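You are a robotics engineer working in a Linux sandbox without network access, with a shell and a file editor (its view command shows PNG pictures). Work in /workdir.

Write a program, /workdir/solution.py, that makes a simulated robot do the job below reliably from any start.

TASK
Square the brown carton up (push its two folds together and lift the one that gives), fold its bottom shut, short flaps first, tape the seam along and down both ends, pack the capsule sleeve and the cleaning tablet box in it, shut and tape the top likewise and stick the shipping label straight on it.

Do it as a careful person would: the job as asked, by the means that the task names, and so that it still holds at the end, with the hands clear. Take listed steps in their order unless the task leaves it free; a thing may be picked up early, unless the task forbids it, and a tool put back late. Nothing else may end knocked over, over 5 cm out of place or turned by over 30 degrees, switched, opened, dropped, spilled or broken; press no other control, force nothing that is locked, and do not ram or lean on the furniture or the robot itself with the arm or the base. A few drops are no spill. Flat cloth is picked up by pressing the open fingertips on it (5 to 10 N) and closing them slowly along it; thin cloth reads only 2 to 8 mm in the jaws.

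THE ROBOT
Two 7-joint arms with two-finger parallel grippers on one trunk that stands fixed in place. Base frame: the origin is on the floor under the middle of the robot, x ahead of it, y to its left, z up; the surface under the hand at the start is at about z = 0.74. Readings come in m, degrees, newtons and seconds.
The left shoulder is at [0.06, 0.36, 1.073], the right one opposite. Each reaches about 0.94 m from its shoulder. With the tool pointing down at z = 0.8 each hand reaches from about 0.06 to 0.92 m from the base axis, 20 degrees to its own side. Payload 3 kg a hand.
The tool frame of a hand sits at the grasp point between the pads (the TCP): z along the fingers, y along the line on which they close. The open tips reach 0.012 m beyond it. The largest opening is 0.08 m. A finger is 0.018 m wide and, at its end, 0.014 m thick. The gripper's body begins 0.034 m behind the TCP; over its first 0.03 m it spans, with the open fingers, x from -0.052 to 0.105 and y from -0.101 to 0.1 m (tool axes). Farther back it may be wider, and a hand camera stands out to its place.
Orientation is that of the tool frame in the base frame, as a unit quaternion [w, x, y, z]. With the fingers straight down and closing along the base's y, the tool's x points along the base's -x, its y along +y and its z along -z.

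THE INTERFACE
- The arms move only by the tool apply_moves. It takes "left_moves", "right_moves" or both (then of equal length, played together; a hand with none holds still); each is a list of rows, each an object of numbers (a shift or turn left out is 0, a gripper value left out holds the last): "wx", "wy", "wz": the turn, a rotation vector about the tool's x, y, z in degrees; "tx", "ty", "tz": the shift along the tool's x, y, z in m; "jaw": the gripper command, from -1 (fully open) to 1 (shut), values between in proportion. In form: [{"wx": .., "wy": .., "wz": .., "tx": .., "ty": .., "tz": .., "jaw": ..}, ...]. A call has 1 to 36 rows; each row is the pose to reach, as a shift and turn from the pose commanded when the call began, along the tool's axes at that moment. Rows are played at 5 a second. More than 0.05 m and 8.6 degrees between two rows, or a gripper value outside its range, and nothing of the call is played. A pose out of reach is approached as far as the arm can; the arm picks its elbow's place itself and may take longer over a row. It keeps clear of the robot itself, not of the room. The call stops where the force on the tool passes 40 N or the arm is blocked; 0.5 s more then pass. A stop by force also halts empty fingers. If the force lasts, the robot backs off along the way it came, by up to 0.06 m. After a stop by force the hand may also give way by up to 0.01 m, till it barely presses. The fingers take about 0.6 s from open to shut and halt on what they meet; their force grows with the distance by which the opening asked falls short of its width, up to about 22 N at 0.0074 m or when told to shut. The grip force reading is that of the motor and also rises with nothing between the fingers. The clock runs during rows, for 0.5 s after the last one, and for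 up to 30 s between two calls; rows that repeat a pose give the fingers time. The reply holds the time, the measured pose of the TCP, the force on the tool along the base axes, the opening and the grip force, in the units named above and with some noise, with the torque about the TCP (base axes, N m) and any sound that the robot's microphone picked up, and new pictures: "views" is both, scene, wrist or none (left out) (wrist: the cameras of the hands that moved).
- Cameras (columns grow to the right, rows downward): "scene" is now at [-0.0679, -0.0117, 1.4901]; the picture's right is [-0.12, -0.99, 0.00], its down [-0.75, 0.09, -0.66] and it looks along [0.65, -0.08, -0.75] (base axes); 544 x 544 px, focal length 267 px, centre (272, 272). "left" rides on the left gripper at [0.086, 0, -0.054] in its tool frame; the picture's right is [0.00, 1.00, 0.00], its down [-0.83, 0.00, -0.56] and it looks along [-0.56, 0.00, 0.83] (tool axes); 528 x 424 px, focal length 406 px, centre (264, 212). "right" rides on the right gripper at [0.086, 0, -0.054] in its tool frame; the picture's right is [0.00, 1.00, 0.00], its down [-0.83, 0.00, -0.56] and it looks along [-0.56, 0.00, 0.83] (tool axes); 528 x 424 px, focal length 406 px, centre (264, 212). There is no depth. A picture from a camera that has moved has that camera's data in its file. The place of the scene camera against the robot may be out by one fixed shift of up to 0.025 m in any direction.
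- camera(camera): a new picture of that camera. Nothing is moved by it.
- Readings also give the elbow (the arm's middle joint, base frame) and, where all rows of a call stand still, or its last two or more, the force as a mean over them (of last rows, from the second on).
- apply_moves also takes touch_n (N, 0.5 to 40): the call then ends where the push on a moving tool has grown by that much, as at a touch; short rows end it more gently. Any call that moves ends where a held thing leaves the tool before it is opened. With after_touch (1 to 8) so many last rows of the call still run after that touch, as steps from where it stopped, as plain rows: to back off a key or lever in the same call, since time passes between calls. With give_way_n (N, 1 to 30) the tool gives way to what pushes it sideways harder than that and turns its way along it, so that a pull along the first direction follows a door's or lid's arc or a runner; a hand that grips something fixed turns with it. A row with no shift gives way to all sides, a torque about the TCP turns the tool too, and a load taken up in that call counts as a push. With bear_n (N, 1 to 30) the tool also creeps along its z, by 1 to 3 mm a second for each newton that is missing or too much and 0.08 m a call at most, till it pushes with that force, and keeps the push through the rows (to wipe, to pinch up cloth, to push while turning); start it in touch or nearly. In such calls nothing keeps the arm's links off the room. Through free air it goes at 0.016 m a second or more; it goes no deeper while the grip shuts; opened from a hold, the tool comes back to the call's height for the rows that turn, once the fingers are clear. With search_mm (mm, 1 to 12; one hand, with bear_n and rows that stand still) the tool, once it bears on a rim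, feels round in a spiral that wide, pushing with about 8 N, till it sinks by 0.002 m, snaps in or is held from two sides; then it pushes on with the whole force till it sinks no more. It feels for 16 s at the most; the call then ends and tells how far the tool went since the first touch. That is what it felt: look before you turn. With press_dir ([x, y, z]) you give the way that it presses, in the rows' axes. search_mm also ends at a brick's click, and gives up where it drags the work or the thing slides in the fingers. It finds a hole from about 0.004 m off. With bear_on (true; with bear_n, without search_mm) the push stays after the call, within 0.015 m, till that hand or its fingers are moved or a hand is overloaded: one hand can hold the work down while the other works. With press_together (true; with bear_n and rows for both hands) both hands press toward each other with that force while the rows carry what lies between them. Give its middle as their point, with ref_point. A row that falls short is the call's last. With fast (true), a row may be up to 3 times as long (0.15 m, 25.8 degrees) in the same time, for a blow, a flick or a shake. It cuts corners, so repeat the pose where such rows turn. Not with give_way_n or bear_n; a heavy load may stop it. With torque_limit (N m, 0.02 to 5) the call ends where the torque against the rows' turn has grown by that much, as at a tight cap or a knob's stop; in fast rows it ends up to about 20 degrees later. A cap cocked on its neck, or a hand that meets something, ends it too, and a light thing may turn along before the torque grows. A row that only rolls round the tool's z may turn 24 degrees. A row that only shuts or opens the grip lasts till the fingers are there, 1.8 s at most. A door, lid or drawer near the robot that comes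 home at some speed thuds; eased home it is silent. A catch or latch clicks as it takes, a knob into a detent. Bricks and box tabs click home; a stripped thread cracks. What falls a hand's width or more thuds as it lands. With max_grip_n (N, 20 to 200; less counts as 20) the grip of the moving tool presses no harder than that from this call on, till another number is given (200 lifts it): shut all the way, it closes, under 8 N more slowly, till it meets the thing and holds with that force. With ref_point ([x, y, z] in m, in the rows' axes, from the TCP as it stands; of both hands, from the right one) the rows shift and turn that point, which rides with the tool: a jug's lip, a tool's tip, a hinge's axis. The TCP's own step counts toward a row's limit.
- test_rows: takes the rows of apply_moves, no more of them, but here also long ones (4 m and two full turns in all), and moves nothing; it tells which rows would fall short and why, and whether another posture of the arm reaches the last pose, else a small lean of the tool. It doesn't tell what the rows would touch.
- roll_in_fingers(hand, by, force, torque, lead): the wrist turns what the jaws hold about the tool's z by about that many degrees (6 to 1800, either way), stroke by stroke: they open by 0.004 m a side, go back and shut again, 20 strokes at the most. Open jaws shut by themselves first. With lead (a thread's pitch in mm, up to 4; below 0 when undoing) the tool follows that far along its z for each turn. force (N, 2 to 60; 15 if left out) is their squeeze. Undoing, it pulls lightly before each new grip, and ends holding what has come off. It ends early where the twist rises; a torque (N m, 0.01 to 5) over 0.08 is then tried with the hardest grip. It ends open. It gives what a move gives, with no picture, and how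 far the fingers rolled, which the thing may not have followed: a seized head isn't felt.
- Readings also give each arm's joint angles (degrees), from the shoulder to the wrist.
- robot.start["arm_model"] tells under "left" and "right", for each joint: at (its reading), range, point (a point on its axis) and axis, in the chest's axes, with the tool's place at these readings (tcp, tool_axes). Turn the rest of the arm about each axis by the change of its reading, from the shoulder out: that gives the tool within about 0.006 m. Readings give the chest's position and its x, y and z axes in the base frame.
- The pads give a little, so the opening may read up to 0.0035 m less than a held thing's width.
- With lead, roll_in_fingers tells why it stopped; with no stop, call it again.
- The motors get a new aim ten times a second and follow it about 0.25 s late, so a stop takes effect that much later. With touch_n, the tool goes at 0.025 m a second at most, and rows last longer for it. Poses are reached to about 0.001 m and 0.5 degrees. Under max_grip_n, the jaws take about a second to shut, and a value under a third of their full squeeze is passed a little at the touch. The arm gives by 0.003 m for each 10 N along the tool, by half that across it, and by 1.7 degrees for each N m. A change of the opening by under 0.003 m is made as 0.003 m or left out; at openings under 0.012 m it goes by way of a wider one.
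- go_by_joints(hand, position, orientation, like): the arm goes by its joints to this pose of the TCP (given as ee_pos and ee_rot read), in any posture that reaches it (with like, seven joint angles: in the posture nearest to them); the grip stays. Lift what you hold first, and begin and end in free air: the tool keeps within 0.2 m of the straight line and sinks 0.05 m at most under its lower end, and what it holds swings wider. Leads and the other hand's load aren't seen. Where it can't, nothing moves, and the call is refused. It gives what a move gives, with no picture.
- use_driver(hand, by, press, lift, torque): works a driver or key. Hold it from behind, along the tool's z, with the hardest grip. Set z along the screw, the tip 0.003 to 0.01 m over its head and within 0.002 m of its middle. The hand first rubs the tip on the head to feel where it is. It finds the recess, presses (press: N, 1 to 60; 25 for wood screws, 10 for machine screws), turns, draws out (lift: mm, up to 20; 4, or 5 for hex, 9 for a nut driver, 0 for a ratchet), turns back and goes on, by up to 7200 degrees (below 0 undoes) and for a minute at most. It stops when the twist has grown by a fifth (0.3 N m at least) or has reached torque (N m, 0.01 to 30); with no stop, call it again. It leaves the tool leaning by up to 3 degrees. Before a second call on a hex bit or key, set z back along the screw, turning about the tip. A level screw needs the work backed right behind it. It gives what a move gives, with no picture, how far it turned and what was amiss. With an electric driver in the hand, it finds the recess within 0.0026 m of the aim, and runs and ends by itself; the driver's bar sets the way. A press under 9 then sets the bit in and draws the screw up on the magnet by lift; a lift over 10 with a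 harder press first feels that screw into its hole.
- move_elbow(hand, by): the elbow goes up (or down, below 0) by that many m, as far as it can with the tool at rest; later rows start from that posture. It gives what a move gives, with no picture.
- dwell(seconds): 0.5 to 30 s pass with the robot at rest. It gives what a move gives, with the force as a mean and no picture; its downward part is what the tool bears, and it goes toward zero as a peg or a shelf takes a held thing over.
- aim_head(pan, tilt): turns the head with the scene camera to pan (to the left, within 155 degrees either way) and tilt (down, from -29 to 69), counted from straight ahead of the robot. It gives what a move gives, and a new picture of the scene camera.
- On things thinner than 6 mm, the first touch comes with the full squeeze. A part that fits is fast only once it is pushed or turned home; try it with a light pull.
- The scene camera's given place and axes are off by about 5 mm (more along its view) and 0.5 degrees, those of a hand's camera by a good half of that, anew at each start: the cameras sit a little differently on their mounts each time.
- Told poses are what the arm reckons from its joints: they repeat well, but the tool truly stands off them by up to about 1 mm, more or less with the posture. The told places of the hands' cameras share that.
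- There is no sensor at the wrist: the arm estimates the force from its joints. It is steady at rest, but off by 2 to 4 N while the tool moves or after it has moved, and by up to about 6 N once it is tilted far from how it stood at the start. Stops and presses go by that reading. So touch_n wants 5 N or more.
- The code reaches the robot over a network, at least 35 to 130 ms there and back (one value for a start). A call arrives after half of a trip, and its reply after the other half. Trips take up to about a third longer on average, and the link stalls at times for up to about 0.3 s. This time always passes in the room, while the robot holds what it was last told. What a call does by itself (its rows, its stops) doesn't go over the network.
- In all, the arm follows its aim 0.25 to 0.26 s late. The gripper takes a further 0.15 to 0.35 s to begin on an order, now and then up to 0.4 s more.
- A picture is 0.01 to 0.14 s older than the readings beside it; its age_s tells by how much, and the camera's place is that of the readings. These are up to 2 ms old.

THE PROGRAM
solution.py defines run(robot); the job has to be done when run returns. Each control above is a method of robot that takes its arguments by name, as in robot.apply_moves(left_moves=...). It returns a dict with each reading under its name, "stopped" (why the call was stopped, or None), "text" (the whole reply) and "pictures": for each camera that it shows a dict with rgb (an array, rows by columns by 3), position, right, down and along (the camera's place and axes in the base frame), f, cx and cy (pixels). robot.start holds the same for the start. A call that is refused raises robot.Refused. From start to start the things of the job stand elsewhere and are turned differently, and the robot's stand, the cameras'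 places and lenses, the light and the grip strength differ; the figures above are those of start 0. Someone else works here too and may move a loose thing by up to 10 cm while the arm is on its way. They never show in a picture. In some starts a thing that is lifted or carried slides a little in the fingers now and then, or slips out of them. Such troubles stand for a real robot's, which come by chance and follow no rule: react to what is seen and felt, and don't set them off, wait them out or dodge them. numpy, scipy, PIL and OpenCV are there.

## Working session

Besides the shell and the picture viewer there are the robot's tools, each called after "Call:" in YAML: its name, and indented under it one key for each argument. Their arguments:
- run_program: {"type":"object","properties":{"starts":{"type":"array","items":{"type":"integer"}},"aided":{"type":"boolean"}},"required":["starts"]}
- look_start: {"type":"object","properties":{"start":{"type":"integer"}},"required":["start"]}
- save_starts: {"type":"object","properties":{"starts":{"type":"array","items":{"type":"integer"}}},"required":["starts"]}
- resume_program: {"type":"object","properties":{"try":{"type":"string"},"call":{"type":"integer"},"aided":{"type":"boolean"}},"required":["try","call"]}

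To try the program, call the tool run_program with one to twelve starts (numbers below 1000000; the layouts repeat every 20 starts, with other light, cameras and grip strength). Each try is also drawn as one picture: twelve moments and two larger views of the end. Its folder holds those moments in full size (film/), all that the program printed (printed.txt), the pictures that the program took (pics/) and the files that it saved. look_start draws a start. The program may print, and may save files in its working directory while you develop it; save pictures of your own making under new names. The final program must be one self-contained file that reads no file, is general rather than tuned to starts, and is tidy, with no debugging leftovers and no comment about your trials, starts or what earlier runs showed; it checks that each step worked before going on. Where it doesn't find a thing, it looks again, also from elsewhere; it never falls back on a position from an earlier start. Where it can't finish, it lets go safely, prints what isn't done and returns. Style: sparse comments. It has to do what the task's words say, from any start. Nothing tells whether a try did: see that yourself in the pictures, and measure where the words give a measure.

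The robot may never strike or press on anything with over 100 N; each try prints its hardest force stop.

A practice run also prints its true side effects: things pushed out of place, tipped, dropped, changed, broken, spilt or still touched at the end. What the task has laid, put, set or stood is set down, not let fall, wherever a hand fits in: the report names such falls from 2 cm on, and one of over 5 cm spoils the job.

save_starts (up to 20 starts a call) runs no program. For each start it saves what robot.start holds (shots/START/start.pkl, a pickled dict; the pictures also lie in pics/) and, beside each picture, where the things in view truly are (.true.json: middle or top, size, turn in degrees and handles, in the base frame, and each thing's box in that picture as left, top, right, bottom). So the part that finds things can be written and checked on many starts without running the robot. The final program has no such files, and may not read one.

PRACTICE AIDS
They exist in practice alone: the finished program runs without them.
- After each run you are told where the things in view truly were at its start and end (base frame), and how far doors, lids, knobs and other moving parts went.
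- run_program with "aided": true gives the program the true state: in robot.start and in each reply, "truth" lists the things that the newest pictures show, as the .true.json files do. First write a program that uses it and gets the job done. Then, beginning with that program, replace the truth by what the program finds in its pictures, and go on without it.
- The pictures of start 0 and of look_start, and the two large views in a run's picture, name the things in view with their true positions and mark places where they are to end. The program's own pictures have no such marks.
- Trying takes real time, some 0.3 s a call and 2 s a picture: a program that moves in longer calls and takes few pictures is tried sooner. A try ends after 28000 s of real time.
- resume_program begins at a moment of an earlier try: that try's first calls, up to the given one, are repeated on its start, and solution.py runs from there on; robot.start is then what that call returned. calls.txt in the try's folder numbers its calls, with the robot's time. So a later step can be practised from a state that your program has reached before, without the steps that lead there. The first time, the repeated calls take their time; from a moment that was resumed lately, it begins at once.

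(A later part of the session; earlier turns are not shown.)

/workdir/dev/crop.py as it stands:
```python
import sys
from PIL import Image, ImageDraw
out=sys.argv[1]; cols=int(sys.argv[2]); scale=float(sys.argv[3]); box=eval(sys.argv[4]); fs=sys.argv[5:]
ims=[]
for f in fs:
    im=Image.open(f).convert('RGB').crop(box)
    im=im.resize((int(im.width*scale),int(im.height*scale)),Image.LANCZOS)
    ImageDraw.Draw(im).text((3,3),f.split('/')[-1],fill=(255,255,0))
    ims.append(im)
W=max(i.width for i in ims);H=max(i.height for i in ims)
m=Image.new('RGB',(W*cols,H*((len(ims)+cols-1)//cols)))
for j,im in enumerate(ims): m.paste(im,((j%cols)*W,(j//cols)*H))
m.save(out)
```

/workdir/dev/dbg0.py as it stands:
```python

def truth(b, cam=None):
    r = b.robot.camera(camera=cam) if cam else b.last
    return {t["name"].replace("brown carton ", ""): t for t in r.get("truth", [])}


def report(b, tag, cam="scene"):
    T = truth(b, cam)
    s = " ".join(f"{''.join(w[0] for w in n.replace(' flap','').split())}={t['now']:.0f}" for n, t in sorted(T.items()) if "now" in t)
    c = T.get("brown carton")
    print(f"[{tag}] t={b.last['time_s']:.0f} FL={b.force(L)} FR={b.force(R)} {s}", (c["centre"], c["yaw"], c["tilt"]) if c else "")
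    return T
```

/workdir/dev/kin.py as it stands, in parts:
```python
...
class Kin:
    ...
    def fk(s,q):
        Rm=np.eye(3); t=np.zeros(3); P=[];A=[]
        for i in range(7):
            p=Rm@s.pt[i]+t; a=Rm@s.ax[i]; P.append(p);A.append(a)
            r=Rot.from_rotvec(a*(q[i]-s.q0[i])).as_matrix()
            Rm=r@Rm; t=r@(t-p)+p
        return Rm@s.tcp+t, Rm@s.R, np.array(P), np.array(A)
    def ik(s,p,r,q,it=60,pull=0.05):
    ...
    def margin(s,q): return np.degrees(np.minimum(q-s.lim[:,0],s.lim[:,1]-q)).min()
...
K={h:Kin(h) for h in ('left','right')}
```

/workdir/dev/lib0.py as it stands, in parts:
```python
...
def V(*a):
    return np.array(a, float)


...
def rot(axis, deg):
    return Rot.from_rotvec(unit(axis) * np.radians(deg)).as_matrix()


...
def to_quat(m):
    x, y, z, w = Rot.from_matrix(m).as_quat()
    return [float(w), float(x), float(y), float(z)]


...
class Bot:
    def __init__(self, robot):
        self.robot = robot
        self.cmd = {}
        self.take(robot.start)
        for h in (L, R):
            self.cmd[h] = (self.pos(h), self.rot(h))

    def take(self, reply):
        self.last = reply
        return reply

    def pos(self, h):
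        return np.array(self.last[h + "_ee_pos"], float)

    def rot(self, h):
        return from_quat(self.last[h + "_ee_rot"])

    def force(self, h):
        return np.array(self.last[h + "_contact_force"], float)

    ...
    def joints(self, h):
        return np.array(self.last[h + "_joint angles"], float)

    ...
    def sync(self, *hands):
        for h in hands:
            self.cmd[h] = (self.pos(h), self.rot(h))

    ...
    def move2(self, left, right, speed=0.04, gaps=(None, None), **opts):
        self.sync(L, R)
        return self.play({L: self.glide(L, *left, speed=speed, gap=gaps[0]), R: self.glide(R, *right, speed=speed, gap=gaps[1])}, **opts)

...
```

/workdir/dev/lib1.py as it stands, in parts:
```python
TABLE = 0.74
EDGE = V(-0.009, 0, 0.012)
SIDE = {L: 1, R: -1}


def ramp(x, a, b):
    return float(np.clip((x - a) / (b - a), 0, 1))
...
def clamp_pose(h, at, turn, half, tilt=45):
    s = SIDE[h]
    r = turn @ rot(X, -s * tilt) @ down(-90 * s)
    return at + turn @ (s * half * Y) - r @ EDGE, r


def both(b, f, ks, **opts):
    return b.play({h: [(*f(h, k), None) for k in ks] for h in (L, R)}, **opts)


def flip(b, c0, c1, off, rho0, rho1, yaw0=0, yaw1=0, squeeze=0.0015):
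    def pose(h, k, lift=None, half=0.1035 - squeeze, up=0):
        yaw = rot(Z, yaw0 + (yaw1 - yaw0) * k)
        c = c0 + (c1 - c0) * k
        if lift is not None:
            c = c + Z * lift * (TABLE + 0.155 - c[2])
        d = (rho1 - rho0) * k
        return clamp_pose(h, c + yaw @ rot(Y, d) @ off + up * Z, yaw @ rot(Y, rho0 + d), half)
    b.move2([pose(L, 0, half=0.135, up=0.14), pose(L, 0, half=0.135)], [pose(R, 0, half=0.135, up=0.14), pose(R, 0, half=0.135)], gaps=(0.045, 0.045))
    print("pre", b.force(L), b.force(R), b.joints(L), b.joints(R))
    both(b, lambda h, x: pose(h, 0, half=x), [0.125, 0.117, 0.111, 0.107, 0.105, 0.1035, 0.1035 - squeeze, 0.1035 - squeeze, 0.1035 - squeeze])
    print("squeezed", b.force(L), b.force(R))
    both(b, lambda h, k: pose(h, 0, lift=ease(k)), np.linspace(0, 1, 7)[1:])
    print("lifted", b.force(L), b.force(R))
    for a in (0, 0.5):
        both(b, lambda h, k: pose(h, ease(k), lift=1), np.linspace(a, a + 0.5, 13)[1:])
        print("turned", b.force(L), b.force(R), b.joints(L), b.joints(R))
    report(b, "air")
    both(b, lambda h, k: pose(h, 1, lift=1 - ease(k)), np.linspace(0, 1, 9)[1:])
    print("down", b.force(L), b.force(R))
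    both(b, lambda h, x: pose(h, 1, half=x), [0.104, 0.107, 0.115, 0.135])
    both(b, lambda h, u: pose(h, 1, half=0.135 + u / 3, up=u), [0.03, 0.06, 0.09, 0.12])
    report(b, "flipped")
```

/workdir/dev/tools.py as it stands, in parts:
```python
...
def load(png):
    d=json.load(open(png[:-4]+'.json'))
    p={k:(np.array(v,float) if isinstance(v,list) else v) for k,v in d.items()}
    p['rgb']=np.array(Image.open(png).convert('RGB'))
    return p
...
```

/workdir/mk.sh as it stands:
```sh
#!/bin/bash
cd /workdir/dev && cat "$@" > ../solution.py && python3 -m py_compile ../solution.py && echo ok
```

View /workdir/runs/016_start14/film.png

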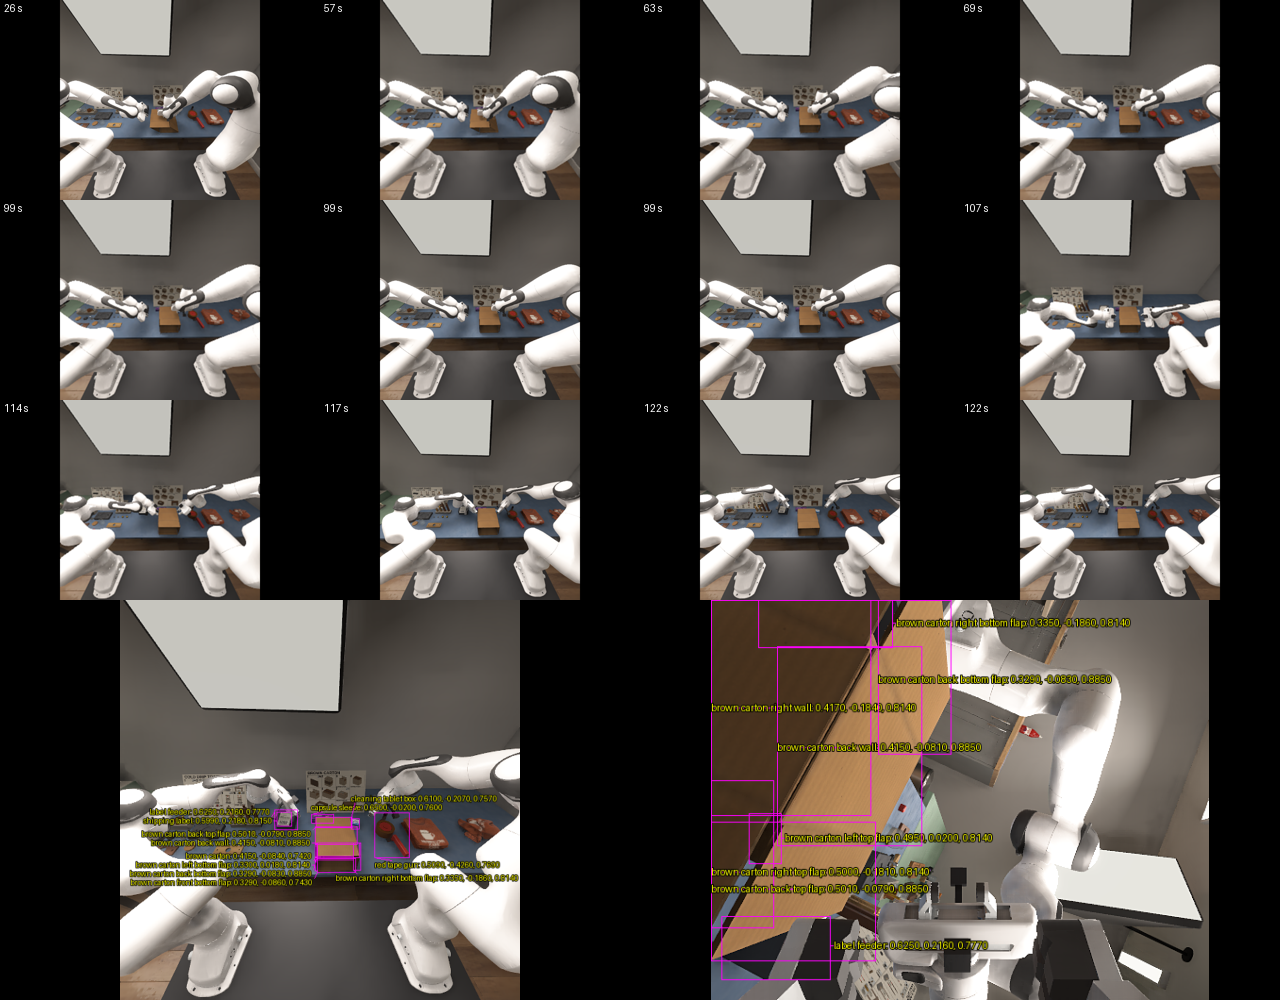

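```bash
cd /workdir; cat runs/016_start14/printed.txt | head -5; tail -13 runs/016_start14/calls.txt; python3 - <<'EOF'
import pickle, numpy as np
S=pickle.load(open('/workdir/shots/0/start.pkl','rb'))
for h in ('left','right'):
    m=S['arm_model'][h]
    print(h)
    for k,v in m.items(): print(k,np.round(np.array(v),3).tolist() if not isinstance(v,str) else v)
EOF
```

```text
[start] t=99 FL=[-3.   1.  -1.5] FR=[-1.1 -0.1  1.5] bb=0 bt=0 bw=88 fb=0 lb=-0 lt=-0 lw=92 rb=0 rt=0 rw=92 ([0.447, -0.102, 0.742], -90.0, 0)
pre [-0.9  4.1 -1.3] [ 1.7 -1.2  3.1] [ -55.4   78.4   63.7  137.3 -140.2   18.3   13.2] [  97.8  -56.6 -112.8  164.3    2.2   -9.7 -129.8]
squeezed [-2.7  9.6 -3.6] [-0.7 -7.1  1.9]
lifted [-0.9  8.9 -2.4] [ 0.3 -6.4  1.8]
turned [-1.9  2.6 -1.2] [ 0.6 -1.3  1.7] [-55.5  78.9  77.8 135.2 -51.   36.2 -27.9] [103.4 -34.7 -99.7 145.2  18.2  42.6 -91. ]
31 99.3 s dwell
32 99.4 s camera
33 101.0 s apply_moves
34 106.7 s apply_moves
35 109.1 s apply_moves
36 110.9 s apply_moves
37 114.0 s apply_moves
38 117.0 s apply_moves
39 117.1 s camera
40 119.3 s apply_moves
41 120.8 s apply_moves
42 122.2 s apply_moves
43 122.3 s camera
left
at [29.04, -2.77, 5.62, 129.9, 0.35, 52.86, 34.46]
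range [[-164.0, 164.0], [-99.0, 99.0], [-164.0, 164.0], [6.0, 174.0], [-164.0, 164.0], [-33.0, 179.0], [-209.0, 119.0]]
point [[0.06, 0.36, 0.0], [0.06, 0.36, 0.0], [0.047, 0.367, 0.316], [0.114, 0.32, 0.32], [0.408, 0.119, 0.154], [0.408, 0.119, 0.154], [0.48, 0.069, 0.046]]
axis [[0.0, 0.0, -1.0], [0.485, 0.874, 0.0], [0.042, -0.023, -0.999], [0.569, 0.823, 0.005], [-0.657, 0.451, 0.604], [0.566, 0.825, -0.0], [0.0, 0.0, 1.0]]Traceback (most recent call last):
    return bound(*args, **kwds)
numpy._core._exceptions._UFuncOutputCastingError: Cannot cast ufunc 'multiply' output from dtype('float64') to dtype('bool') with casting rule 'same_kind'

During handling of the above exception, another exception occurred:

Traceback (most recent call last):
  File "<stdin>", line 6, in <module>
numpy._core._exceptions._UFuncOutputCastingError: Cannot cast ufunc 'multiply' output from dtype('float64') to dtype('bool') with casting rule 'same_kind'
```

```bash
cd /workdir; ls runs/016_start14/film; python3 dev/crop.py pics/a.png 2 2.0 "(100,220,440,420)" runs/016_start14/film/07* runs/016_start14/film/08* runs/016_start14/film/09* runs/016_start14/film/10*; python3 - <<'EOF'
import pickle, numpy as np
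S=pickle.load(open('/workdir/shots/0/start.pkl','rb'))
for h in ('left','right'):
    m=S['arm_model'][h]
    print(h)
    for k,v in m.items(): print(k,v)
EOF
```

```text
00_26s.png
01_57s.png
02_63s.png
03_69s.png
04_99s.png
05_99s.png
06_99s.png
07_107s.png
08_114s.png
09_117s.png
10_122s.png
11_122s.png
left
at [29.04, -2.77, 5.62, 129.9, 0.35, 52.86, 34.46]
range [[-164.0, 164.0], [-99.0, 99.0], [-164.0, 164.0], [6.0, 174.0], [-164.0, 164.0], [-33.0, 179.0], [-209.0, 119.0]]
point [[0.06, 0.36, 0.0], [0.06, 0.36, 0.0], [0.0467, 0.3674, 0.3156], [0.1144, 0.3205, 0.3196], [0.4076, 0.1188, 0.1535], [0.4076, 0.1188, 0.1535], [0.4802, 0.069, 0.0464]]
axis [[0.0, 0.0, -1.0], [0.4854, 0.8743, 0.0], [0.0422, -0.0234, -0.9988], [0.5686, 0.8226, 0.0047], [-0.6573, 0.4509, 0.6039], [0.5656, 0.8247, -0.0002], [0.0002, 0.0, 1.0]]
slides [False, False, False, False, False, False, False]
tcp [0.4802, 0.069, -0.0536]
tool_axes [[-1.0, -0.0004, 0.0002], [-0.0004, 1.0, 0.0], [-0.0002, 0.0, -1.0]]
right
at [2.33, 3.05, -0.31, 125.91, -0.02, 51.08, 2.12]
range [[-164.0, 164.0], [-99.0, 99.0], [-164.0, 164.0], [6.0, 174.0], [-164.0, 164.0], [-33.0, 179.0], [-209.0, 119.0]]
point [[0.06, -0.36, 0.0], [0.06, -0.36, 0.0], [0.0768, -0.3593, 0.3156], [0.1592, -0.3564, 0.3112], [0.5094, -0.3441, 0.1339], [0.5094, -0.3441, 0.1339], [0.5973, -0.3411, 0.0268]]
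axis [[0.0, 0.0, 1.0], [-0.0407, 0.9992, 0.0], [0.0532, 0.0022, 0.9986], [-0.0352, 0.9994, -0.0003], [0.7771, 0.0272, -0.6288], [-0.0354, 0.9994, -0.0006], [-0.0006, -0.0006, -1.0]]
slides [False, False, False, False, False, False, False]
tcp [0.5972, -0.3411, -0.0732]
tool_axes [[-1.0, 0.0016, 0.0006], [0.0016, 1.0, -0.0006], [-0.0006, -0.0006, -1.0]]
```

View /workdir/pics/a.png

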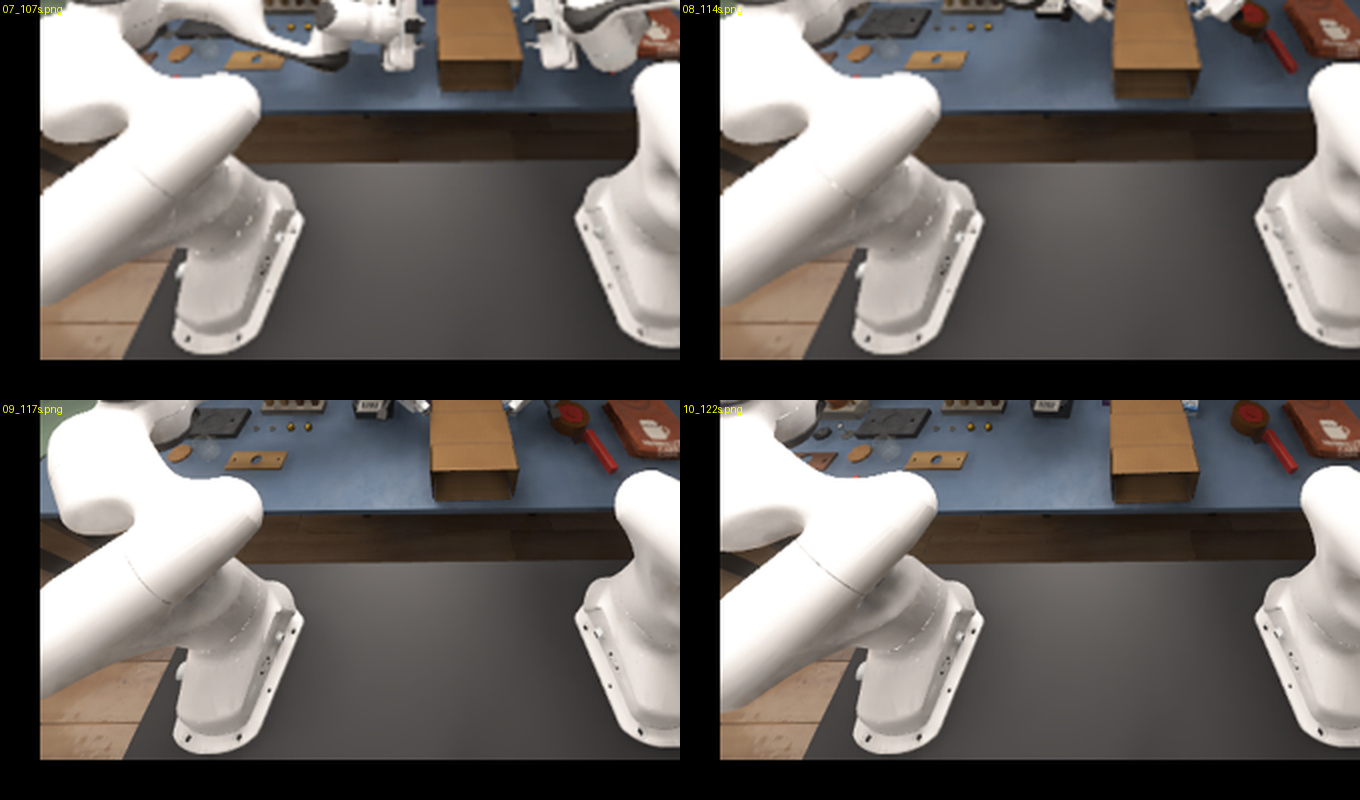

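```bash
cd /workdir/dev; cat > kin2.py <<'EOF'
import numpy as np
from kin import K
from scipy.spatial.transform import Rotation as Rot
exec(open('/workdir/dev/lib0.py').read())
exec(open('/workdir/dev/lib1.py').read())
def jac(k,q):
    x,m,P,A=k.fk(q)
    return np.vstack([np.cross(A,x-P).T,0.3*A.T]),P
def sigma(k,q):
    return np.linalg.svd(jac(k,q)[0],compute_uv=False)[-1]
def family(h,p,r,tries=40,seed=0):
    k=K[h]; rng=np.random.default_rng(seed); out=[]
    for i in range(tries):
        q=k.q0+rng.normal(size=7)*np.array([.7,.4,.7,.3,1.2,.5,1.2])
        q=np.clip(q,k.lim[:,0],k.lim[:,1])
        q,e,P=k.ik(p,r,q,it=40,pull=0)
        if e<1e-3: out.append((q,P))
    return out
def follow(h,poses,q):
    k=K[h]; out=[]
    for p,r in poses:
        q,e,P=k.ik(p,r,q,it=8,pull=0)
        out.append((q,e,P,k.margin(q),sigma(k,q)))
    return out
def best(h,poses,tries=40,show=3,elbow=1.15):
    res=[]
    for q,P in family(h,*poses[0],tries=tries):
        tr=follow(h,poses,q)
        e=max(t[1] for t in tr); m=min(t[3] for t in tr); s=min(t[4] for t in tr); z=min(t[2][3][2] for t in tr)
        step=max(np.degrees(abs(a[0]-b[0]).max()) for a,b in zip(tr,tr[1:])) if len(tr)>1 else 0
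        score=min(m/25,s/0.08,1.5)-100*e-5*max(0,elbow-z)
        res.append((score,e,m,s,z,step,tr))
    res.sort(key=lambda t:-t[0])
    for sc,e,m,s,z,step,tr in res[:show]:
        print(f' {h} score {sc:.2f} err {e:.3f} margin {m:.0f} sig {s:.3f} elbowz {z:.2f} step {step:.0f}',np.degrees(tr[0][0]).round().astype(int),np.degrees(tr[-1][0]).round().astype(int))
    return res
EOF
cat > t1.py <<'EOF'
from kin2 import *
for cx,cy in ((0.47,-0.05),(0.52,0)):
  for rho0 in (-45,-30,-15):
    for tilt in (45,):
        print(cx,cy,rho0,tilt)
        for h in (L,R):
            poses=[clamp_pose(h,V(cx,cy,0.83+0.07*min(1,k*5)),rot(Y,rho0+90*k),0.1035,tilt) for k in np.linspace(0,1,19)]
            best(h,poses,tries=25,show=1)
EOF
time python3 t1.py
```

```text
0.47 -0.05 -45 45
 left score 0.39 err 0.000 margin 10 sig 0.090 elbowz 1.28 step 9 [ 104   43  -64  149  154   63 -191] [ 71  38 -59 122  78  99 -99]
 right score -0.05 err 0.000 margin 0 sig 0.066 elbowz 1.32 step 10 [  77   24  -56  155  138   63 -209] [  59   32  -56  126   66   98 -105]
0.47 -0.05 -30 45
 left score 1.01 err 0.000 margin 25 sig 0.103 elbowz 1.29 step 10 [  86   27  -52  144  134   50 -184] [ 57  38 -46 116  74 106 -88]
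 right score 0.60 err 0.000 margin 15 sig 0.101 elbowz 1.30 step 12 [  58   16  -39  150  122   49 -194] [ 41  33 -40 119  61 104 -94]
0.47 -0.05 -15 45
 left score 1.32 err 0.000 margin 33 sig 0.116 elbowz 1.27 step 10 [  72   22  -41  141  115   46 -165] [ 46  41 -36 110  73 113 -78]
 right score 1.07 err 0.000 margin 27 sig 0.108 elbowz 1.29 step 12 [  24   13   -6  147  102   41 -173] [ 14  33 -11 114  53 105 -78]
0.52 0 -45 45
 left score 0.69 err 0.000 margin 17 sig 0.117 elbowz 1.26 step 8 [  94   47  -65  146  147   70 -189] [  63   45  -60  114   78  107 -101]
 right score 0.40 err 0.000 margin 10 sig 0.103 elbowz 1.29 step 9 [  82   34  -56  145  142   62 -199] [  57   39  -52  114   73  101 -100]
0.52 0 -30 45
 left score 1.11 err 0.000 margin 28 sig 0.107 elbowz 1.26 step 9 [  77   31  -54  141  126   56 -181] [ 48  44 -47 107  72 112 -89]
 right score 0.87 err 0.000 margin 22 sig 0.113 elbowz 1.28 step 11 [  58   23  -35  140  123   47 -187] [ 39  38 -34 107  66 105 -87]
0.52 0 -15 45
 left score 1.48 err 0.000 margin 37 sig 0.126 elbowz 1.24 step 9 [  63   26  -42  137  107   51 -163] [ 37  47 -36 100  70 119 -78]
 right score 1.49 err 0.000 margin 37 sig 0.123 elbowz 1.25 step 10 [  55   23  -34  137  105   48 -164] [ 33  45 -31 101  67 116 -77]
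real	0m8.803s
user	0m8.225s
sys	0m0.150s
```

```bash
cd /workdir/dev; cat >> lib0.py <<'EOF'


def by_joints(b, h, p, r, like):
    b.take(b.robot.go_by_joints(hand=h, position=[float(v) for v in p], orientation=to_quat(r), like=[float(v) for v in like]))
    b.cmd[h] = (np.array(p, float), r)
    if b.last["stopped"]:
        print("STOP", b.last["stopped"][:90])
        b.sync(h)
EOF
cat > e1.py <<'EOF'

def run(robot):
    b = Bot(robot)
    print(b.joints(L), b.joints(R))
    b.move2([(b.pos(L) + V(0, 0.04, 0.1), None)], [(b.pos(R) + V(0, -0.04, 0.13), None)])
    c = V(0.48, -0.05, 1.0)
    f = lambda h, rho: clamp_pose(h, c, rot(Y, rho), 0.13)
    by_joints(b, L, *f(L, -20), [72, 22, -41, 141, 115, 46, -165])
    by_joints(b, R, *f(R, -20), [45, 18, -30, 147, 110, 43, -175])
    def show(tag):
        print(tag, b.joints(L).round(), b.joints(R).round(), b.last["left_elbow"][2], b.last["right_elbow"][2], round(b.last["time_s"], 1))
    show("j")
    both(b, f, [-20] * 10)
    show("still")
    for a in (-20, 10, 40):
        both(b, f, np.linspace(a, a + 30, 7)[1:])
        show(a + 30)
    for a in (70, 40, 10):
        both(b, f, np.linspace(a, a - 30, 7)[1:])
        show(a - 30)
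    for a in (-20, 10, 40):
        both(b, f, np.linspace(a, a + 30, 13)[1:])
        show(a + 30)
    for a in (70, 40, 10):
        both(b, f, np.linspace(a, a - 30, 13)[1:])
        show(a - 30)
EOF
../mk.sh lib0.py dbg0.py lib1.py e1.py
```

```text
ok
```

Call:
resume_program:
  try: "015_start14"
  call: 31
  aided: true

```text
start 14: the program ran to its end; ended at 143 s after 16 calls; force stops 0; side effects: none; picture: runs/017_start14/film.png
truly, at the start (base frame, m): capsule sleeve middle [0.65, -0.02, 0.76], turned -87.0 degrees; brown carton inside top [0.4, -0.05, 0.813], turned -90.0 degrees; cleaning tablet box middle [0.61, -0.207, 0.757], turned 77.0 degrees; shipping label middle [0.595, 0.21, 0.815], turned -90.0 degrees; long dark post middle [0.615, 0.405, 0.832], turned -90.0 degrees; label feeder middle [0.621, 0.21, 0.777], turned -90.0 degrees; long dark post middle [0.615, 0.455, 0.832], turned -90.0 degrees; short pale post middle [0.615, 0.505, 0.818], turned -90.0 degrees; brown carton back top flap middle [0.531, -0.19, 0.751], turned to 0.0 degrees (shut 90.0, open 0.0); post rack middle [0.615, 0.48, 0.758], turned -90.0 degrees; brown carton back wall middle [0.445, -0.19, 0.751], turned to 178.0 degrees (shut 90.0, open 0.0); short pale post middle [0.615, 0.555, 0.818], turned -90.0 degrees; red tape gun middle [0.509, -0.426, 0.769], turned 10.0 degrees; brown carton back bottom flap middle [0.359, -0.19, 0.751], turned to 0.0 degrees (shut 90.0, open 0.0); brown carton front top flap middle [0.531, -0.05, 0.742], turned to 0.0 degrees (shut 90.0, open 0.0); brown carton left top flap middle [0.527, -0.02, 0.748], turned to 0.0 degrees (shut 90.0, open 0.0)
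truly, at the end (base frame, m): brown carton middle [0.447, -0.102, 0.742], turned -90.0 degrees; capsule sleeve middle [0.65, -0.02, 0.76], turned -87.0 degrees; cleaning tablet box middle [0.61, -0.207, 0.757], turned 77.0 degrees; shipping label middle [0.595, 0.21, 0.815], turned -90.0 degrees; brown carton back wall middle [0.447, -0.097, 0.885], turned to 88.4 degrees (shut 90.0, open 0.0); brown carton back top flap middle [0.533, -0.097, 0.885], turned to 0.0 degrees (shut 90.0, open 0.0); brown carton back bottom flap middle [0.361, -0.098, 0.885], turned to 0.0 degrees (shut 90.0, open 0.0); brown carton left wall middle [0.447, 0.002, 0.814], turned to 91.6 degrees (shut 90.0, open 0.0); brown carton left top flap middle [0.529, 0.003, 0.814], turned to -0.0 degrees (shut 90.0, open 0.0); brown carton right bottom flap middle [0.365, -0.202, 0.814], turned to 0.0 degrees (shut 90.0, open 0.0); brown carton left bottom flap middle [0.364, 0.002, 0.814], turned to -0.0 degrees (shut 90.0, open 0.0); brown carton front top flap middle [0.534, -0.101, 0.742], turned to 0.0 degrees (shut 90.0, open 0.0); label feeder middle [0.621, 0.21, 0.777], turned -90.0 degrees; brown carton front bottom flap middle [0.361, -0.102, 0.742], turned to 0.1 degrees (shut 90.0, open 0.0); red tape gun middle [0.509, -0.426, 0.769], turned 10.0 degrees; long dark post middle [0.615, 0.405, 0.832], turned -90.0 degrees
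truly, parts that move: brown carton back top flap turns from 90 (shut) to 0 (open) degrees: 0 at the start, 0 to 0 on the way, 0 at the end; brown carton back wall turns from 90 (shut) to 0 (open) degrees: 178 at the start, 88.4 to 178 on the way, 88.4 at the end; brown carton back bottom flap turns from 90 (shut) to 0 (open) degrees: 0 at the start, 0 to 0 on the way, 0 at the end; brown carton front top flap turns from 90 (shut) to 0 (open) degrees: 0 at the start, 0 to 0 on the way, 0 at the end; brown carton left top flap turns from 90 (shut) to 0 (open) degrees: 0 at the start, 0 to 0 on the way, -0 at the end; brown carton right wall turns from 90 (shut) to 0 (open) degrees: 91.6 at the start, 91.6 to 91.6 on the way, 91.6 at the end; brown carton right bottom flap turns from 90 (shut) to 0 (open) degrees: 0 at the start, 0 to 0 on the way, 0 at the end; brown carton right top flap turns from 90 (shut) to 0 (open) degrees: 0 at the start, 0 to 0 on the way, 0 at the end
[-64.8  37.4  76.8 155.3 -19.2  10.4 -63.9] [ 10.7  -9.2  10.  153.6   4.2  34.6  17.1]
j [  48.  -10.  -18.  148.   84.   27. -143.] [  13.  -16.    0.  153.   76.   41. -146.] 1.3981 1.4 110.8
still [  48.  -10.  -18.  148.   84.   27. -143.] [  13.  -16.    0.  153.   76.   41. -146.] 1.3981 1.4 113.4
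10 [  42.   -4.  -21.  139.   59.   53. -106.] [   8.   -7.   -2.  142.   54.   62. -113.] 1.394 1.3969 115.4
40 [ 37.   9. -24. 126.  57.  82. -87.] [  6.   6.  -4. 128.  47.  86. -92.] 1.3741 1.3789 117.2
70 [ 33.  23. -25. 114.  62. 107. -71.] [  4.  20.  -4. 116.  48. 107. -73.] 1.333 1.342 119.0
40 [ 38.   9. -25. 126.  57.  82. -88.] [  6.   6.  -3. 128.  47.  86. -91.] 1.3729 1.3781 120.9
10 [  42.   -4.  -21.  139.   59.   53. -106.] [   8.   -7.   -1.  142.   54.   62. -113.] 1.3939 1.3969 122.7
-20 [  46.  -10.  -17.  148.   85.   27. -144.] [  12.  -16.    1.  154.   76.   41. -146.] 1.3981 1.4002 124.5
10 [  41.   -4.  -20.  139.   59.   53. -106.] [   8.   -7.   -1.  142.   54.   62. -113.] 1.3938 1.397 127.5
40 [ 36.   9. -22. 126.  56.  82. -87.] [  6.   6.  -3. 128.  47.  86. -92.] 1.3739 1.3791 130.6
70 [ 33.  23. -25. 114.  62. 108. -71.] [  3.  20.  -3. 116.  48. 107. -73.] 1.333 1.3421 133.6
40 [ 38.   9. -25. 126.  57.  82. -88.] [  5.   6.  -2. 128.  47.  86. -92.] 1.373 1.378 136.7
10 [  42.   -4.  -21.  139.   60.   53. -107.] [   7.   -7.   -0.  142.   54.   62. -113.] 1.394 1.3971 139.7
-20 [  50.  -10.  -21.  148.   84.   27. -143.] [  12.  -16.    1.  153.   76.   41. -146.] 1.398 1.3999 142.7
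```

```bash
cd /workdir/dev; python3 - <<'EOF'
s=open('lib1.py').read()
s=s.replace("""    b.move2([pose(L, 0, half=0.135, up=0.14), pose(L, 0, half=0.135)], [pose(R, 0, half=0.135, up=0.14), pose(R, 0, half=0.135)], gaps=(0.045, 0.045))
""","""    for h in (L, R):
        by_joints(b, h, *pose(h, 0, half=0.135, up=0.14), LIKE[h] if rho0 < 20 else LIKE2[h])
    b.move2([pose(L, 0, half=0.135)], [pose(R, 0, half=0.135)], gaps=(0.045, 0.045))
""")
s=s.replace("SIDE = {L: 1, R: -1}\n","SIDE = {L: 1, R: -1}\nLIKE = {L: [48, -10, -18, 148, 84, 27, -143], R: [13, -16, 0, 153, 76, 41, -146]}\nLIKE2 = {L: [33, 23, -25, 114, 62, 107, -71], R: [4, 20, -4, 116, 48, 107, -73]}\n")
open('lib1.py','w').write(s)
EOF
cat > e1.py <<'EOF'

def run(robot):
    b = Bot(robot)
    b.move2([(b.pos(L) + V(0, 0.04, 0.1), None)], [(b.pos(R) + V(0, -0.04, 0.13), None)])
    flip(b, V(0.447, -0.10, 0.8135), V(0.46, -0.08, 0.74 + 0.122), V(0, 0, 0.015), -20, 70, squeeze=0.002)
    for n, t in sorted(truth(b).items()):
        if "flap" in n or "wall" in n or "carton" in n:
            print(n, t.get("pivot", t.get("centre")), t.get("now"))
EOF
../mk.sh lib0.py dbg0.py lib1.py e1.py
```

```text
ok
```

Call:
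resume_program:
  try: "015_start14"
  call: 31
  aided: true

```text
start 14: the program crashed; ended at 124 s after 11 calls; force stops 1, the hardest at 48 N; side effects: order carton right top is still touched; picture: runs/018_start14/film.png
truly, at the start (base frame, m): capsule sleeve middle [0.65, -0.02, 0.76], turned -87.0 degrees; brown carton inside top [0.4, -0.05, 0.813], turned -90.0 degrees; cleaning tablet box middle [0.61, -0.207, 0.757], turned 77.0 degrees; shipping label middle [0.595, 0.21, 0.815], turned -90.0 degrees; long dark post middle [0.615, 0.405, 0.832], turned -90.0 degrees; label feeder middle [0.621, 0.21, 0.777], turned -90.0 degrees; long dark post middle [0.615, 0.455, 0.832], turned -90.0 degrees; short pale post middle [0.615, 0.505, 0.818], turned -90.0 degrees; brown carton back top flap middle [0.531, -0.19, 0.751], turned to 0.0 degrees (shut 90.0, open 0.0); post rack middle [0.615, 0.48, 0.758], turned -90.0 degrees; brown carton back wall middle [0.445, -0.19, 0.751], turned to 178.0 degrees (shut 90.0, open 0.0); short pale post middle [0.615, 0.555, 0.818], turned -90.0 degrees; red tape gun middle [0.509, -0.426, 0.769], turned 10.0 degrees; brown carton back bottom flap middle [0.359, -0.19, 0.751], turned to 0.0 degrees (shut 90.0, open 0.0); brown carton front top flap middle [0.531, -0.05, 0.742], turned to 0.0 degrees (shut 90.0, open 0.0); brown carton left top flap middle [0.527, -0.02, 0.748], turned to 0.0 degrees (shut 90.0, open 0.0)
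truly, at the end (base frame, m): brown carton middle [0.427, -0.088, 0.743], turned -93.0 degrees; capsule sleeve middle [0.65, -0.02, 0.76], turned -87.0 degrees; cleaning tablet box middle [0.61, -0.207, 0.757], turned 77.0 degrees; shipping label middle [0.595, 0.21, 0.815], turned -90.0 degrees; brown carton left wall middle [0.435, 0.018, 0.814], turned to 93.7 degrees (shut 90.0, open 0.0); brown carton left top flap middle [0.517, 0.014, 0.813], turned to -0.0 degrees (shut 90.0, open 0.0); brown carton right top flap middle [0.505, -0.192, 0.813], turned to -3.6 degrees (shut 90.0, open 0.0); brown carton right wall middle [0.423, -0.185, 0.815], turned to 93.7 degrees (shut 90.0, open 0.0); brown carton back top flap middle [0.517, -0.084, 0.884], turned to 0.1 degrees (shut 90.0, open 0.0); brown carton back wall middle [0.431, -0.079, 0.886], turned to 86.3 degrees (shut 90.0, open 0.0); brown carton left bottom flap middle [0.353, 0.023, 0.816], turned to -0.0 degrees (shut 90.0, open 0.0); brown carton back bottom flap middle [0.344, -0.074, 0.888], turned to 0.1 degrees (shut 90.0, open 0.0); brown carton right bottom flap middle [0.341, -0.18, 0.816], turned to 0.0 degrees (shut 90.0, open 0.0); brown carton front top flap middle [0.514, -0.093, 0.742], turned to 1.6 degrees (shut 90.0, open 0.0); brown carton front bottom flap middle [0.341, -0.083, 0.745], turned to 1.1 degrees (shut 90.0, open 0.0); label feeder middle [0.621, 0.21, 0.777], turned -90.0 degrees
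truly, parts that move: brown carton back top flap turns from 90 (shut) to 0 (open) degrees: 0 at the start, 0 to 0.1 on the way, 0.1 at the end; brown carton back wall turns from 90 (shut) to 0 (open) degrees: 178 at the start, 86.3 to 178 on the way, 86.3 at the end; brown carton back bottom flap turns from 90 (shut) to 0 (open) degrees: 0 at the start, 0 to 0.1 on the way, 0.1 at the end; brown carton front top flap turns from 90 (shut) to 0 (open) degrees: 0 at the start, 0 to 1.6 on the way, 1.6 at the end; brown carton left top flap turns from 90 (shut) to 0 (open) degrees: 0 at the start, 0 to 0 on the way, -0 at the end; brown carton right wall turns from 90 (shut) to 0 (open) degrees: 91.6 at the start, 89.6 to 93.7 on the way, 93.7 at the end; brown carton right bottom flap turns from 90 (shut) to 0 (open) degrees: 0 at the start, 0 to 0 on the way, 0 at the end; brown carton right top flap turns from 90 (shut) to 0 (open) degrees: 0 at the start, -5.3 to 0 on the way, -3.6 at the end
pre [-4.   4.3  1.6] [ 1.  -1.5  1.9] [  51.    17.1  -15.3  141.8  126.    35.6 -180.1] [  11.2    9.3   -6.7  153.8   97.5   44.8 -184.3]
squeezed [-2.4  9.  -2.2] [ 0.  -6.2  2.4]
lifted [-2.5  9.7 -2.9] [-0.8 -6.3  1.5]
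turned [-2.5  3.7 -0.4] [ 0.  -1.7  1.9] [  43.    15.   -16.7  130.7   70.2   59.7 -104.6] [  10.3    8.4   -5.9  138.5   53.    66.9 -112.6]
turned [-1.1  4.2  1. ] [11.  -0.3 36. ] [ 31.7  35.7 -16.2 110.2  67.1  99.1 -76.1] [  5.6  30.6  -5.5 114.3  48.1 101.5 -82. ]
[air] t=123 FL=[-1.1  4.2  1. ] FR=[11.  -0.3 36. ] bb=0 bt=0 bw=87 fb=1 ft=1 lb=-0 lt=-0 lw=93 rb=0 rt=-5 rw=93 ([0.427, -0.088, 0.742], -93.0, 0)
STOP stopped in row 2 (right hand): the force on the tool passed its limit at 48 N (the reading
down [ 1.1  2.7 -0.5] [ 4.3 -2.9 19.3]
Traceback (most recent call last):
  File "solution.py", line 232, in run
    flip(b, V(0.447, -0.10, 0.8135), V(0.46, -0.08, 0.74 + 0.122), V(0, 0, 0.015), -20, 70, squeeze=0.002)
    ~~~~^^^^^^^^^^^^^^^^^^^^^^^^^^^^^^^^^^^^^^^^^^^^^^^^^^^^^^^^^^^^^^^^^^^^^^^^^^^^^^^^^^^^^^^^^^^^^^^^^^
  File "solution.py", line 225, in flip
    both(b, lambda h, x: pose(h, 1, half=x), [0.104, 0.107, 0.115, 0.135])
    ~~~~^^^^^^^^^^^^^^^^^^^^^^^^^^^^^^^^^^^^^^^^^^^^^^^^^^^^^^^^^^^^^^^^^^
  File "solution.py", line 200, in both
    return b.play({h: [(*f(h, k), None) for k in ks] for h in (L, R)}, **opts)
           ~~~~~~^^^^^^^^^^^^^^^^^^^^^^^^^^^^^^^^^^^^^^^^^^^^^^^^^^^^^^^^^^^^^
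  File "solution.py", line 99, in play
    reply = self.take(self.robot.apply_moves(**args, **opts))
                      ~~~~~~~~~~~~~~~~~~~~~~^^^^^^^^^^^^^^^^
Refused: row 1 steps farther than a row can; nothing moved
```

```bash
cd /workdir/dev; cat ../runs/018_start14/calls.txt | tail -12; cat > e1.py <<'EOF'

def run(robot):
    b = Bot(robot)
    c0, c1, off, rho0, rho1 = V(0.447, -0.10, 0.8135), V(0.46, -0.08, 0.74 + 0.122), V(0, 0, 0.015), -20, 70
    def pose(h, k, lift=None, half=0.1015, up=0):
        c = c0 + (c1 - c0) * k
        if lift is not None:
            c = c + Z * lift * (TABLE + 0.155 - c[2])
        d = (rho1 - rho0) * k
        return clamp_pose(h, c + rot(Y, d) @ off + up * Z, rot(Y, rho0 + d), half)
    for h in (L, R):
        b.cmd[h] = pose(h, 0)
    def show(tag):
        T = truth(b)
        e = [(b.pos(h) - b.cmd[h][0]) * 1000 for h in (L, R)]
        print(tag, b.force(L), b.force(R), e[0].round(1), e[1].round(1), [(T.get(n) or {}).get("centre") for n in ("left wall", "right wall", "back wall")], (T.get("back wall") or {}).get("now"))
    report(b, "a")
    for k in (0.1, 0.3, 0.6, 1):
        both(b, lambda h, k: pose(h, 0, lift=k), [k])
        show(k)
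    report(b, "a")
    for k in (0.05, 0.1, 0.15, 0.2, 0.25, 0.3):
        both(b, lambda h, k: pose(h, k, lift=1), [k - 0.025, k])
        show(k)
EOF
../mk.sh lib0.py dbg0.py lib1.py e1.py
```

```text
30 68.7 s apply_moves
31 99.3 s dwell
32 101.1 s apply_moves
33 106.2 s go_by_joints
34 110.9 s go_by_joints
35 112.7 s apply_moves
36 115.1 s apply_moves
37 117.0 s apply_moves
38 120.0 s apply_moves
39 123.0 s apply_moves
40 123.1 s camera
41 124.0 s apply_moves
ok
```

Call:
resume_program:
  try: "018_start14"
  call: 36
  aided: true

```text
start 14: the program ran to its end; ended at 125 s after 12 calls; force stops 0; side effects: order carton right is still touched; order carton left is still touched; picture: runs/019_start14/film.png
truly, at the start (base frame, m): capsule sleeve middle [0.65, -0.02, 0.76], turned -87.0 degrees; brown carton inside top [0.4, -0.05, 0.813], turned -90.0 degrees; cleaning tablet box middle [0.61, -0.207, 0.757], turned 77.0 degrees; shipping label middle [0.595, 0.21, 0.815], turned -90.0 degrees; long dark post middle [0.615, 0.405, 0.832], turned -90.0 degrees; label feeder middle [0.621, 0.21, 0.777], turned -90.0 degrees; long dark post middle [0.615, 0.455, 0.832], turned -90.0 degrees; short pale post middle [0.615, 0.505, 0.818], turned -90.0 degrees; brown carton back top flap middle [0.531, -0.19, 0.751], turned to 0.0 degrees (shut 90.0, open 0.0); post rack middle [0.615, 0.48, 0.758], turned -90.0 degrees; brown carton back wall middle [0.445, -0.19, 0.751], turned to 178.0 degrees (shut 90.0, open 0.0); short pale post middle [0.615, 0.555, 0.818], turned -90.0 degrees; red tape gun middle [0.509, -0.426, 0.769], turned 10.0 degrees; brown carton back bottom flap middle [0.359, -0.19, 0.751], turned to 0.0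 degrees (shut 90.0, open 0.0); brown carton front top flap middle [0.531, -0.05, 0.742], turned to 0.0 degrees (shut 90.0, open 0.0); brown carton left top flap middle [0.527, -0.02, 0.748], turned to 0.0 degrees (shut 90.0, open 0.0)
truly, at the end (base frame, m): brown carton middle [0.423, -0.092, 0.767], turned -90.0 degrees; capsule sleeve middle [0.65, -0.02, 0.76], turned -87.0 degrees; brown carton inside top [0.396, -0.092, 0.847], turned -90.0 degrees; shipping label middle [0.595, 0.21, 0.815], turned -90.0 degrees; brown carton left wall middle [0.438, 0.009, 0.837], turned to 88.9 degrees (shut 90.0, open 0.0); brown carton right wall middle [0.44, -0.195, 0.837], turned to 88.9 degrees (shut 90.0, open 0.0); brown carton left top flap middle [0.519, 0.01, 0.818], turned to -0.0 degrees (shut 90.0, open 0.0); brown carton right top flap middle [0.52, -0.194, 0.818], turned to 0.0 degrees (shut 90.0, open 0.0); brown carton left bottom flap middle [0.358, 0.008, 0.856], turned to -0.0 degrees (shut 90.0, open 0.0); brown carton right bottom flap middle [0.359, -0.195, 0.856], turned to 0.0 degrees (shut 90.0, open 0.0); brown carton back wall middle [0.455, -0.094, 0.907], turned to 91.1 degrees (shut 90.0, open 0.0); brown carton back top flap middle [0.539, -0.093, 0.887], turned to 0.0 degrees (shut 90.0, open 0.0); brown carton back bottom flap middle [0.371, -0.095, 0.927], turned to 0.0 degrees (shut 90.0, open 0.0); brown carton front top flap middle [0.507, -0.091, 0.749], turned to 1.9 degrees (shut 90.0, open 0.0); brown carton front bottom flap middle [0.339, -0.092, 0.787], turned to 0.1 degrees (shut 90.0, open 0.0); red tape gun middle [0.509, -0.426, 0.769], turned 10.0 degrees
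truly, parts that move: brown carton back top flap turns from 90 (shut) to 0 (open) degrees: 0 at the start, 0 to 0 on the way, 0 at the end; brown carton back wall turns from 90 (shut) to 0 (open) degrees: 178 at the start, 88.4 to 178 on the way, 91.1 at the end; brown carton back bottom flap turns from 90 (shut) to 0 (open) degrees: 0 at the start, 0 to 0 on the way, 0 at the end; brown carton front top flap turns from 90 (shut) to 0 (open) degrees: 0 at the start, 0 to 1.9 on the way, 1.9 at the end; brown carton left top flap turns from 90 (shut) to 0 (open) degrees: 0 at the start, 0 to 0 on the way, -0 at the end; brown carton right wall turns from 90 (shut) to 0 (open) degrees: 91.6 at the start, 88.9 to 91.6 on the way, 88.9 at the end; brown carton right bottom flap turns from 90 (shut) to 0 (open) degrees: 0 at the start, 0 to 0 on the way, 0 at the end; brown carton right top flap turns from 90 (shut) to 0 (open) degrees: 0 at the start, 0 to 0 on the way, 0 at the end
[a] t=115 FL=[-2.4  9.  -2.2] FR=[ 0.  -6.2  2.4] bb=0 bt=0 bw=90 fb=0 ft=0 lb=-0 lt=-0 lw=90 rb=0 rt=0 rw=90 ([0.447, -0.101, 0.742], -90.0, 0)
0.1 [-2.4  7.7 -2.5] [ 0.6 -6.2  1.7] [-0.3  1.9 -0.5] [ 0.3 -3.   0.2] [[0.447, 0.001, 0.814], [0.447, -0.203, 0.814], [0.447, -0.101, 0.885]] 90.1
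0.3 [-2.   9.9 -1. ] [-0.4 -7.2  1.9] [ 0.4  2.1 -0.5] [ 0.  -2.8  0.6] [[0.447, 0.001, 0.814], [0.448, -0.203, 0.814], [0.447, -0.101, 0.885]] 90.3
0.6 [-2.1 10.6 -0.7] [-1.2 -6.7  2.7] [ 0.6  2.1 -1.3] [ 0.2 -2.5 -0.3] [[0.447, 0.002, 0.814], [0.448, -0.202, 0.814], [0.447, -0.101, 0.885]] 90.5
1 [ 0.   9.4 -1.7] [ 0.  -6.2  1.3] [ 1.   1.8 -1.1] [ 0.8 -1.7 -1.2] [[0.447, 0.002, 0.83], [0.447, -0.201, 0.828], [0.448, -0.1, 0.901]] 90.4
[a] t=119 FL=[ 0.   9.4 -1.7] FR=[ 0.  -6.2  1.3] bb=0 bt=0 bw=90 fb=0 ft=0 lb=-0 lt=-0 lw=90 rb=0 rt=0 rw=90 ([0.446, -0.098, 0.758], -90.0, 0)
0.05 [-1.3  7.4 -1.8] [ 0.3 -6.   1.4] [ 0.3  2.  -0.2] [ 0.5 -1.9 -0.6] [[0.441, 0.004, 0.83], [0.442, -0.2, 0.829], [0.448, -0.099, 0.901]] 90.4
0.1 [-0.4  7.6 -2.8] [ 0.6 -7.4  1.8] [-0.2  1.5 -0.1] [ 0.5 -2.2  0.1] [[0.438, 0.004, 0.832], [0.439, -0.2, 0.831], [0.449, -0.099, 0.902]] 90.5
0.15 [-1.2  6.8 -2.5] [-0.2 -5.7  2.1] [ 0.1  1.8 -0.3] [ 0.3 -1.8  0. ] [[0.438, 0.006, 0.833], [0.439, -0.198, 0.832], [0.451, -0.097, 0.903]] 90.6
0.2 [-1.1  8.7 -1. ] [-0.6 -4.8  1.1] [ 0.5  2.  -0.7] [-0.2 -1.9  0.4] [[0.438, 0.007, 0.834], [0.438, -0.197, 0.834], [0.452, -0.096, 0.905]] 90.8
0.25 [-2.1  9.1 -1.6] [ 0.5 -5.8  1.1] [ 0.9  1.8 -0.3] [ 0.9 -2.1  0.1] [[0.438, 0.008, 0.836], [0.439, -0.196, 0.836], [0.454, -0.095, 0.906]] 90.9
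0.3 [-2.3  8.7  0.7] [ 1.8 -5.7 -0.6] [ 0.1  1.9 -0.7] [ 0.5 -2.1 -0.1] [[0.438, 0.009, 0.837], [0.44, -0.195, 0.837], [0.455, -0.094, 0.907]] 91.1
```

```bash
cd /workdir/dev; cat > e1.py <<'EOF'

def run(robot):
    b = Bot(robot)
    c0 = V(0.447, -0.10, 0.8135 + 0.015)
    def pose(h, half, up=0):
        return clamp_pose(h, c0 + up * Z, rot(Y, -20), half)
    for h in (L, R):
        b.cmd[h] = pose(h, 0.1015)
    def show(tag):
        T = truth(b)
        e = [(b.pos(h) - b.cmd[h][0]) * 1000 for h in (L, R)]
        print(tag, b.force(L), b.force(R), e[0].round(1), e[1].round(1), [(T.get(n) or {}).get("centre") for n in ("left wall", "right wall")], (T.get("back wall") or {}).get("now"))
    report(b, "a")
    for half in (0.1015, 0.100, 0.098, 0.096):
        both(b, lambda h, k: pose(h, half, k), [0, 0, 0])
        show(half)
        both(b, lambda h, k: pose(h, half, k), [0.002, 0.004, 0.006, 0.008, 0.01, 0.01, 0.01])
        show("  up")
        both(b, lambda h, k: pose(h, 0.107, k), [0.01, 0.01, 0, 0])
        show("  off")
EOF
../mk.sh lib0.py dbg0.py lib1.py e1.py
```

```text
ok
```

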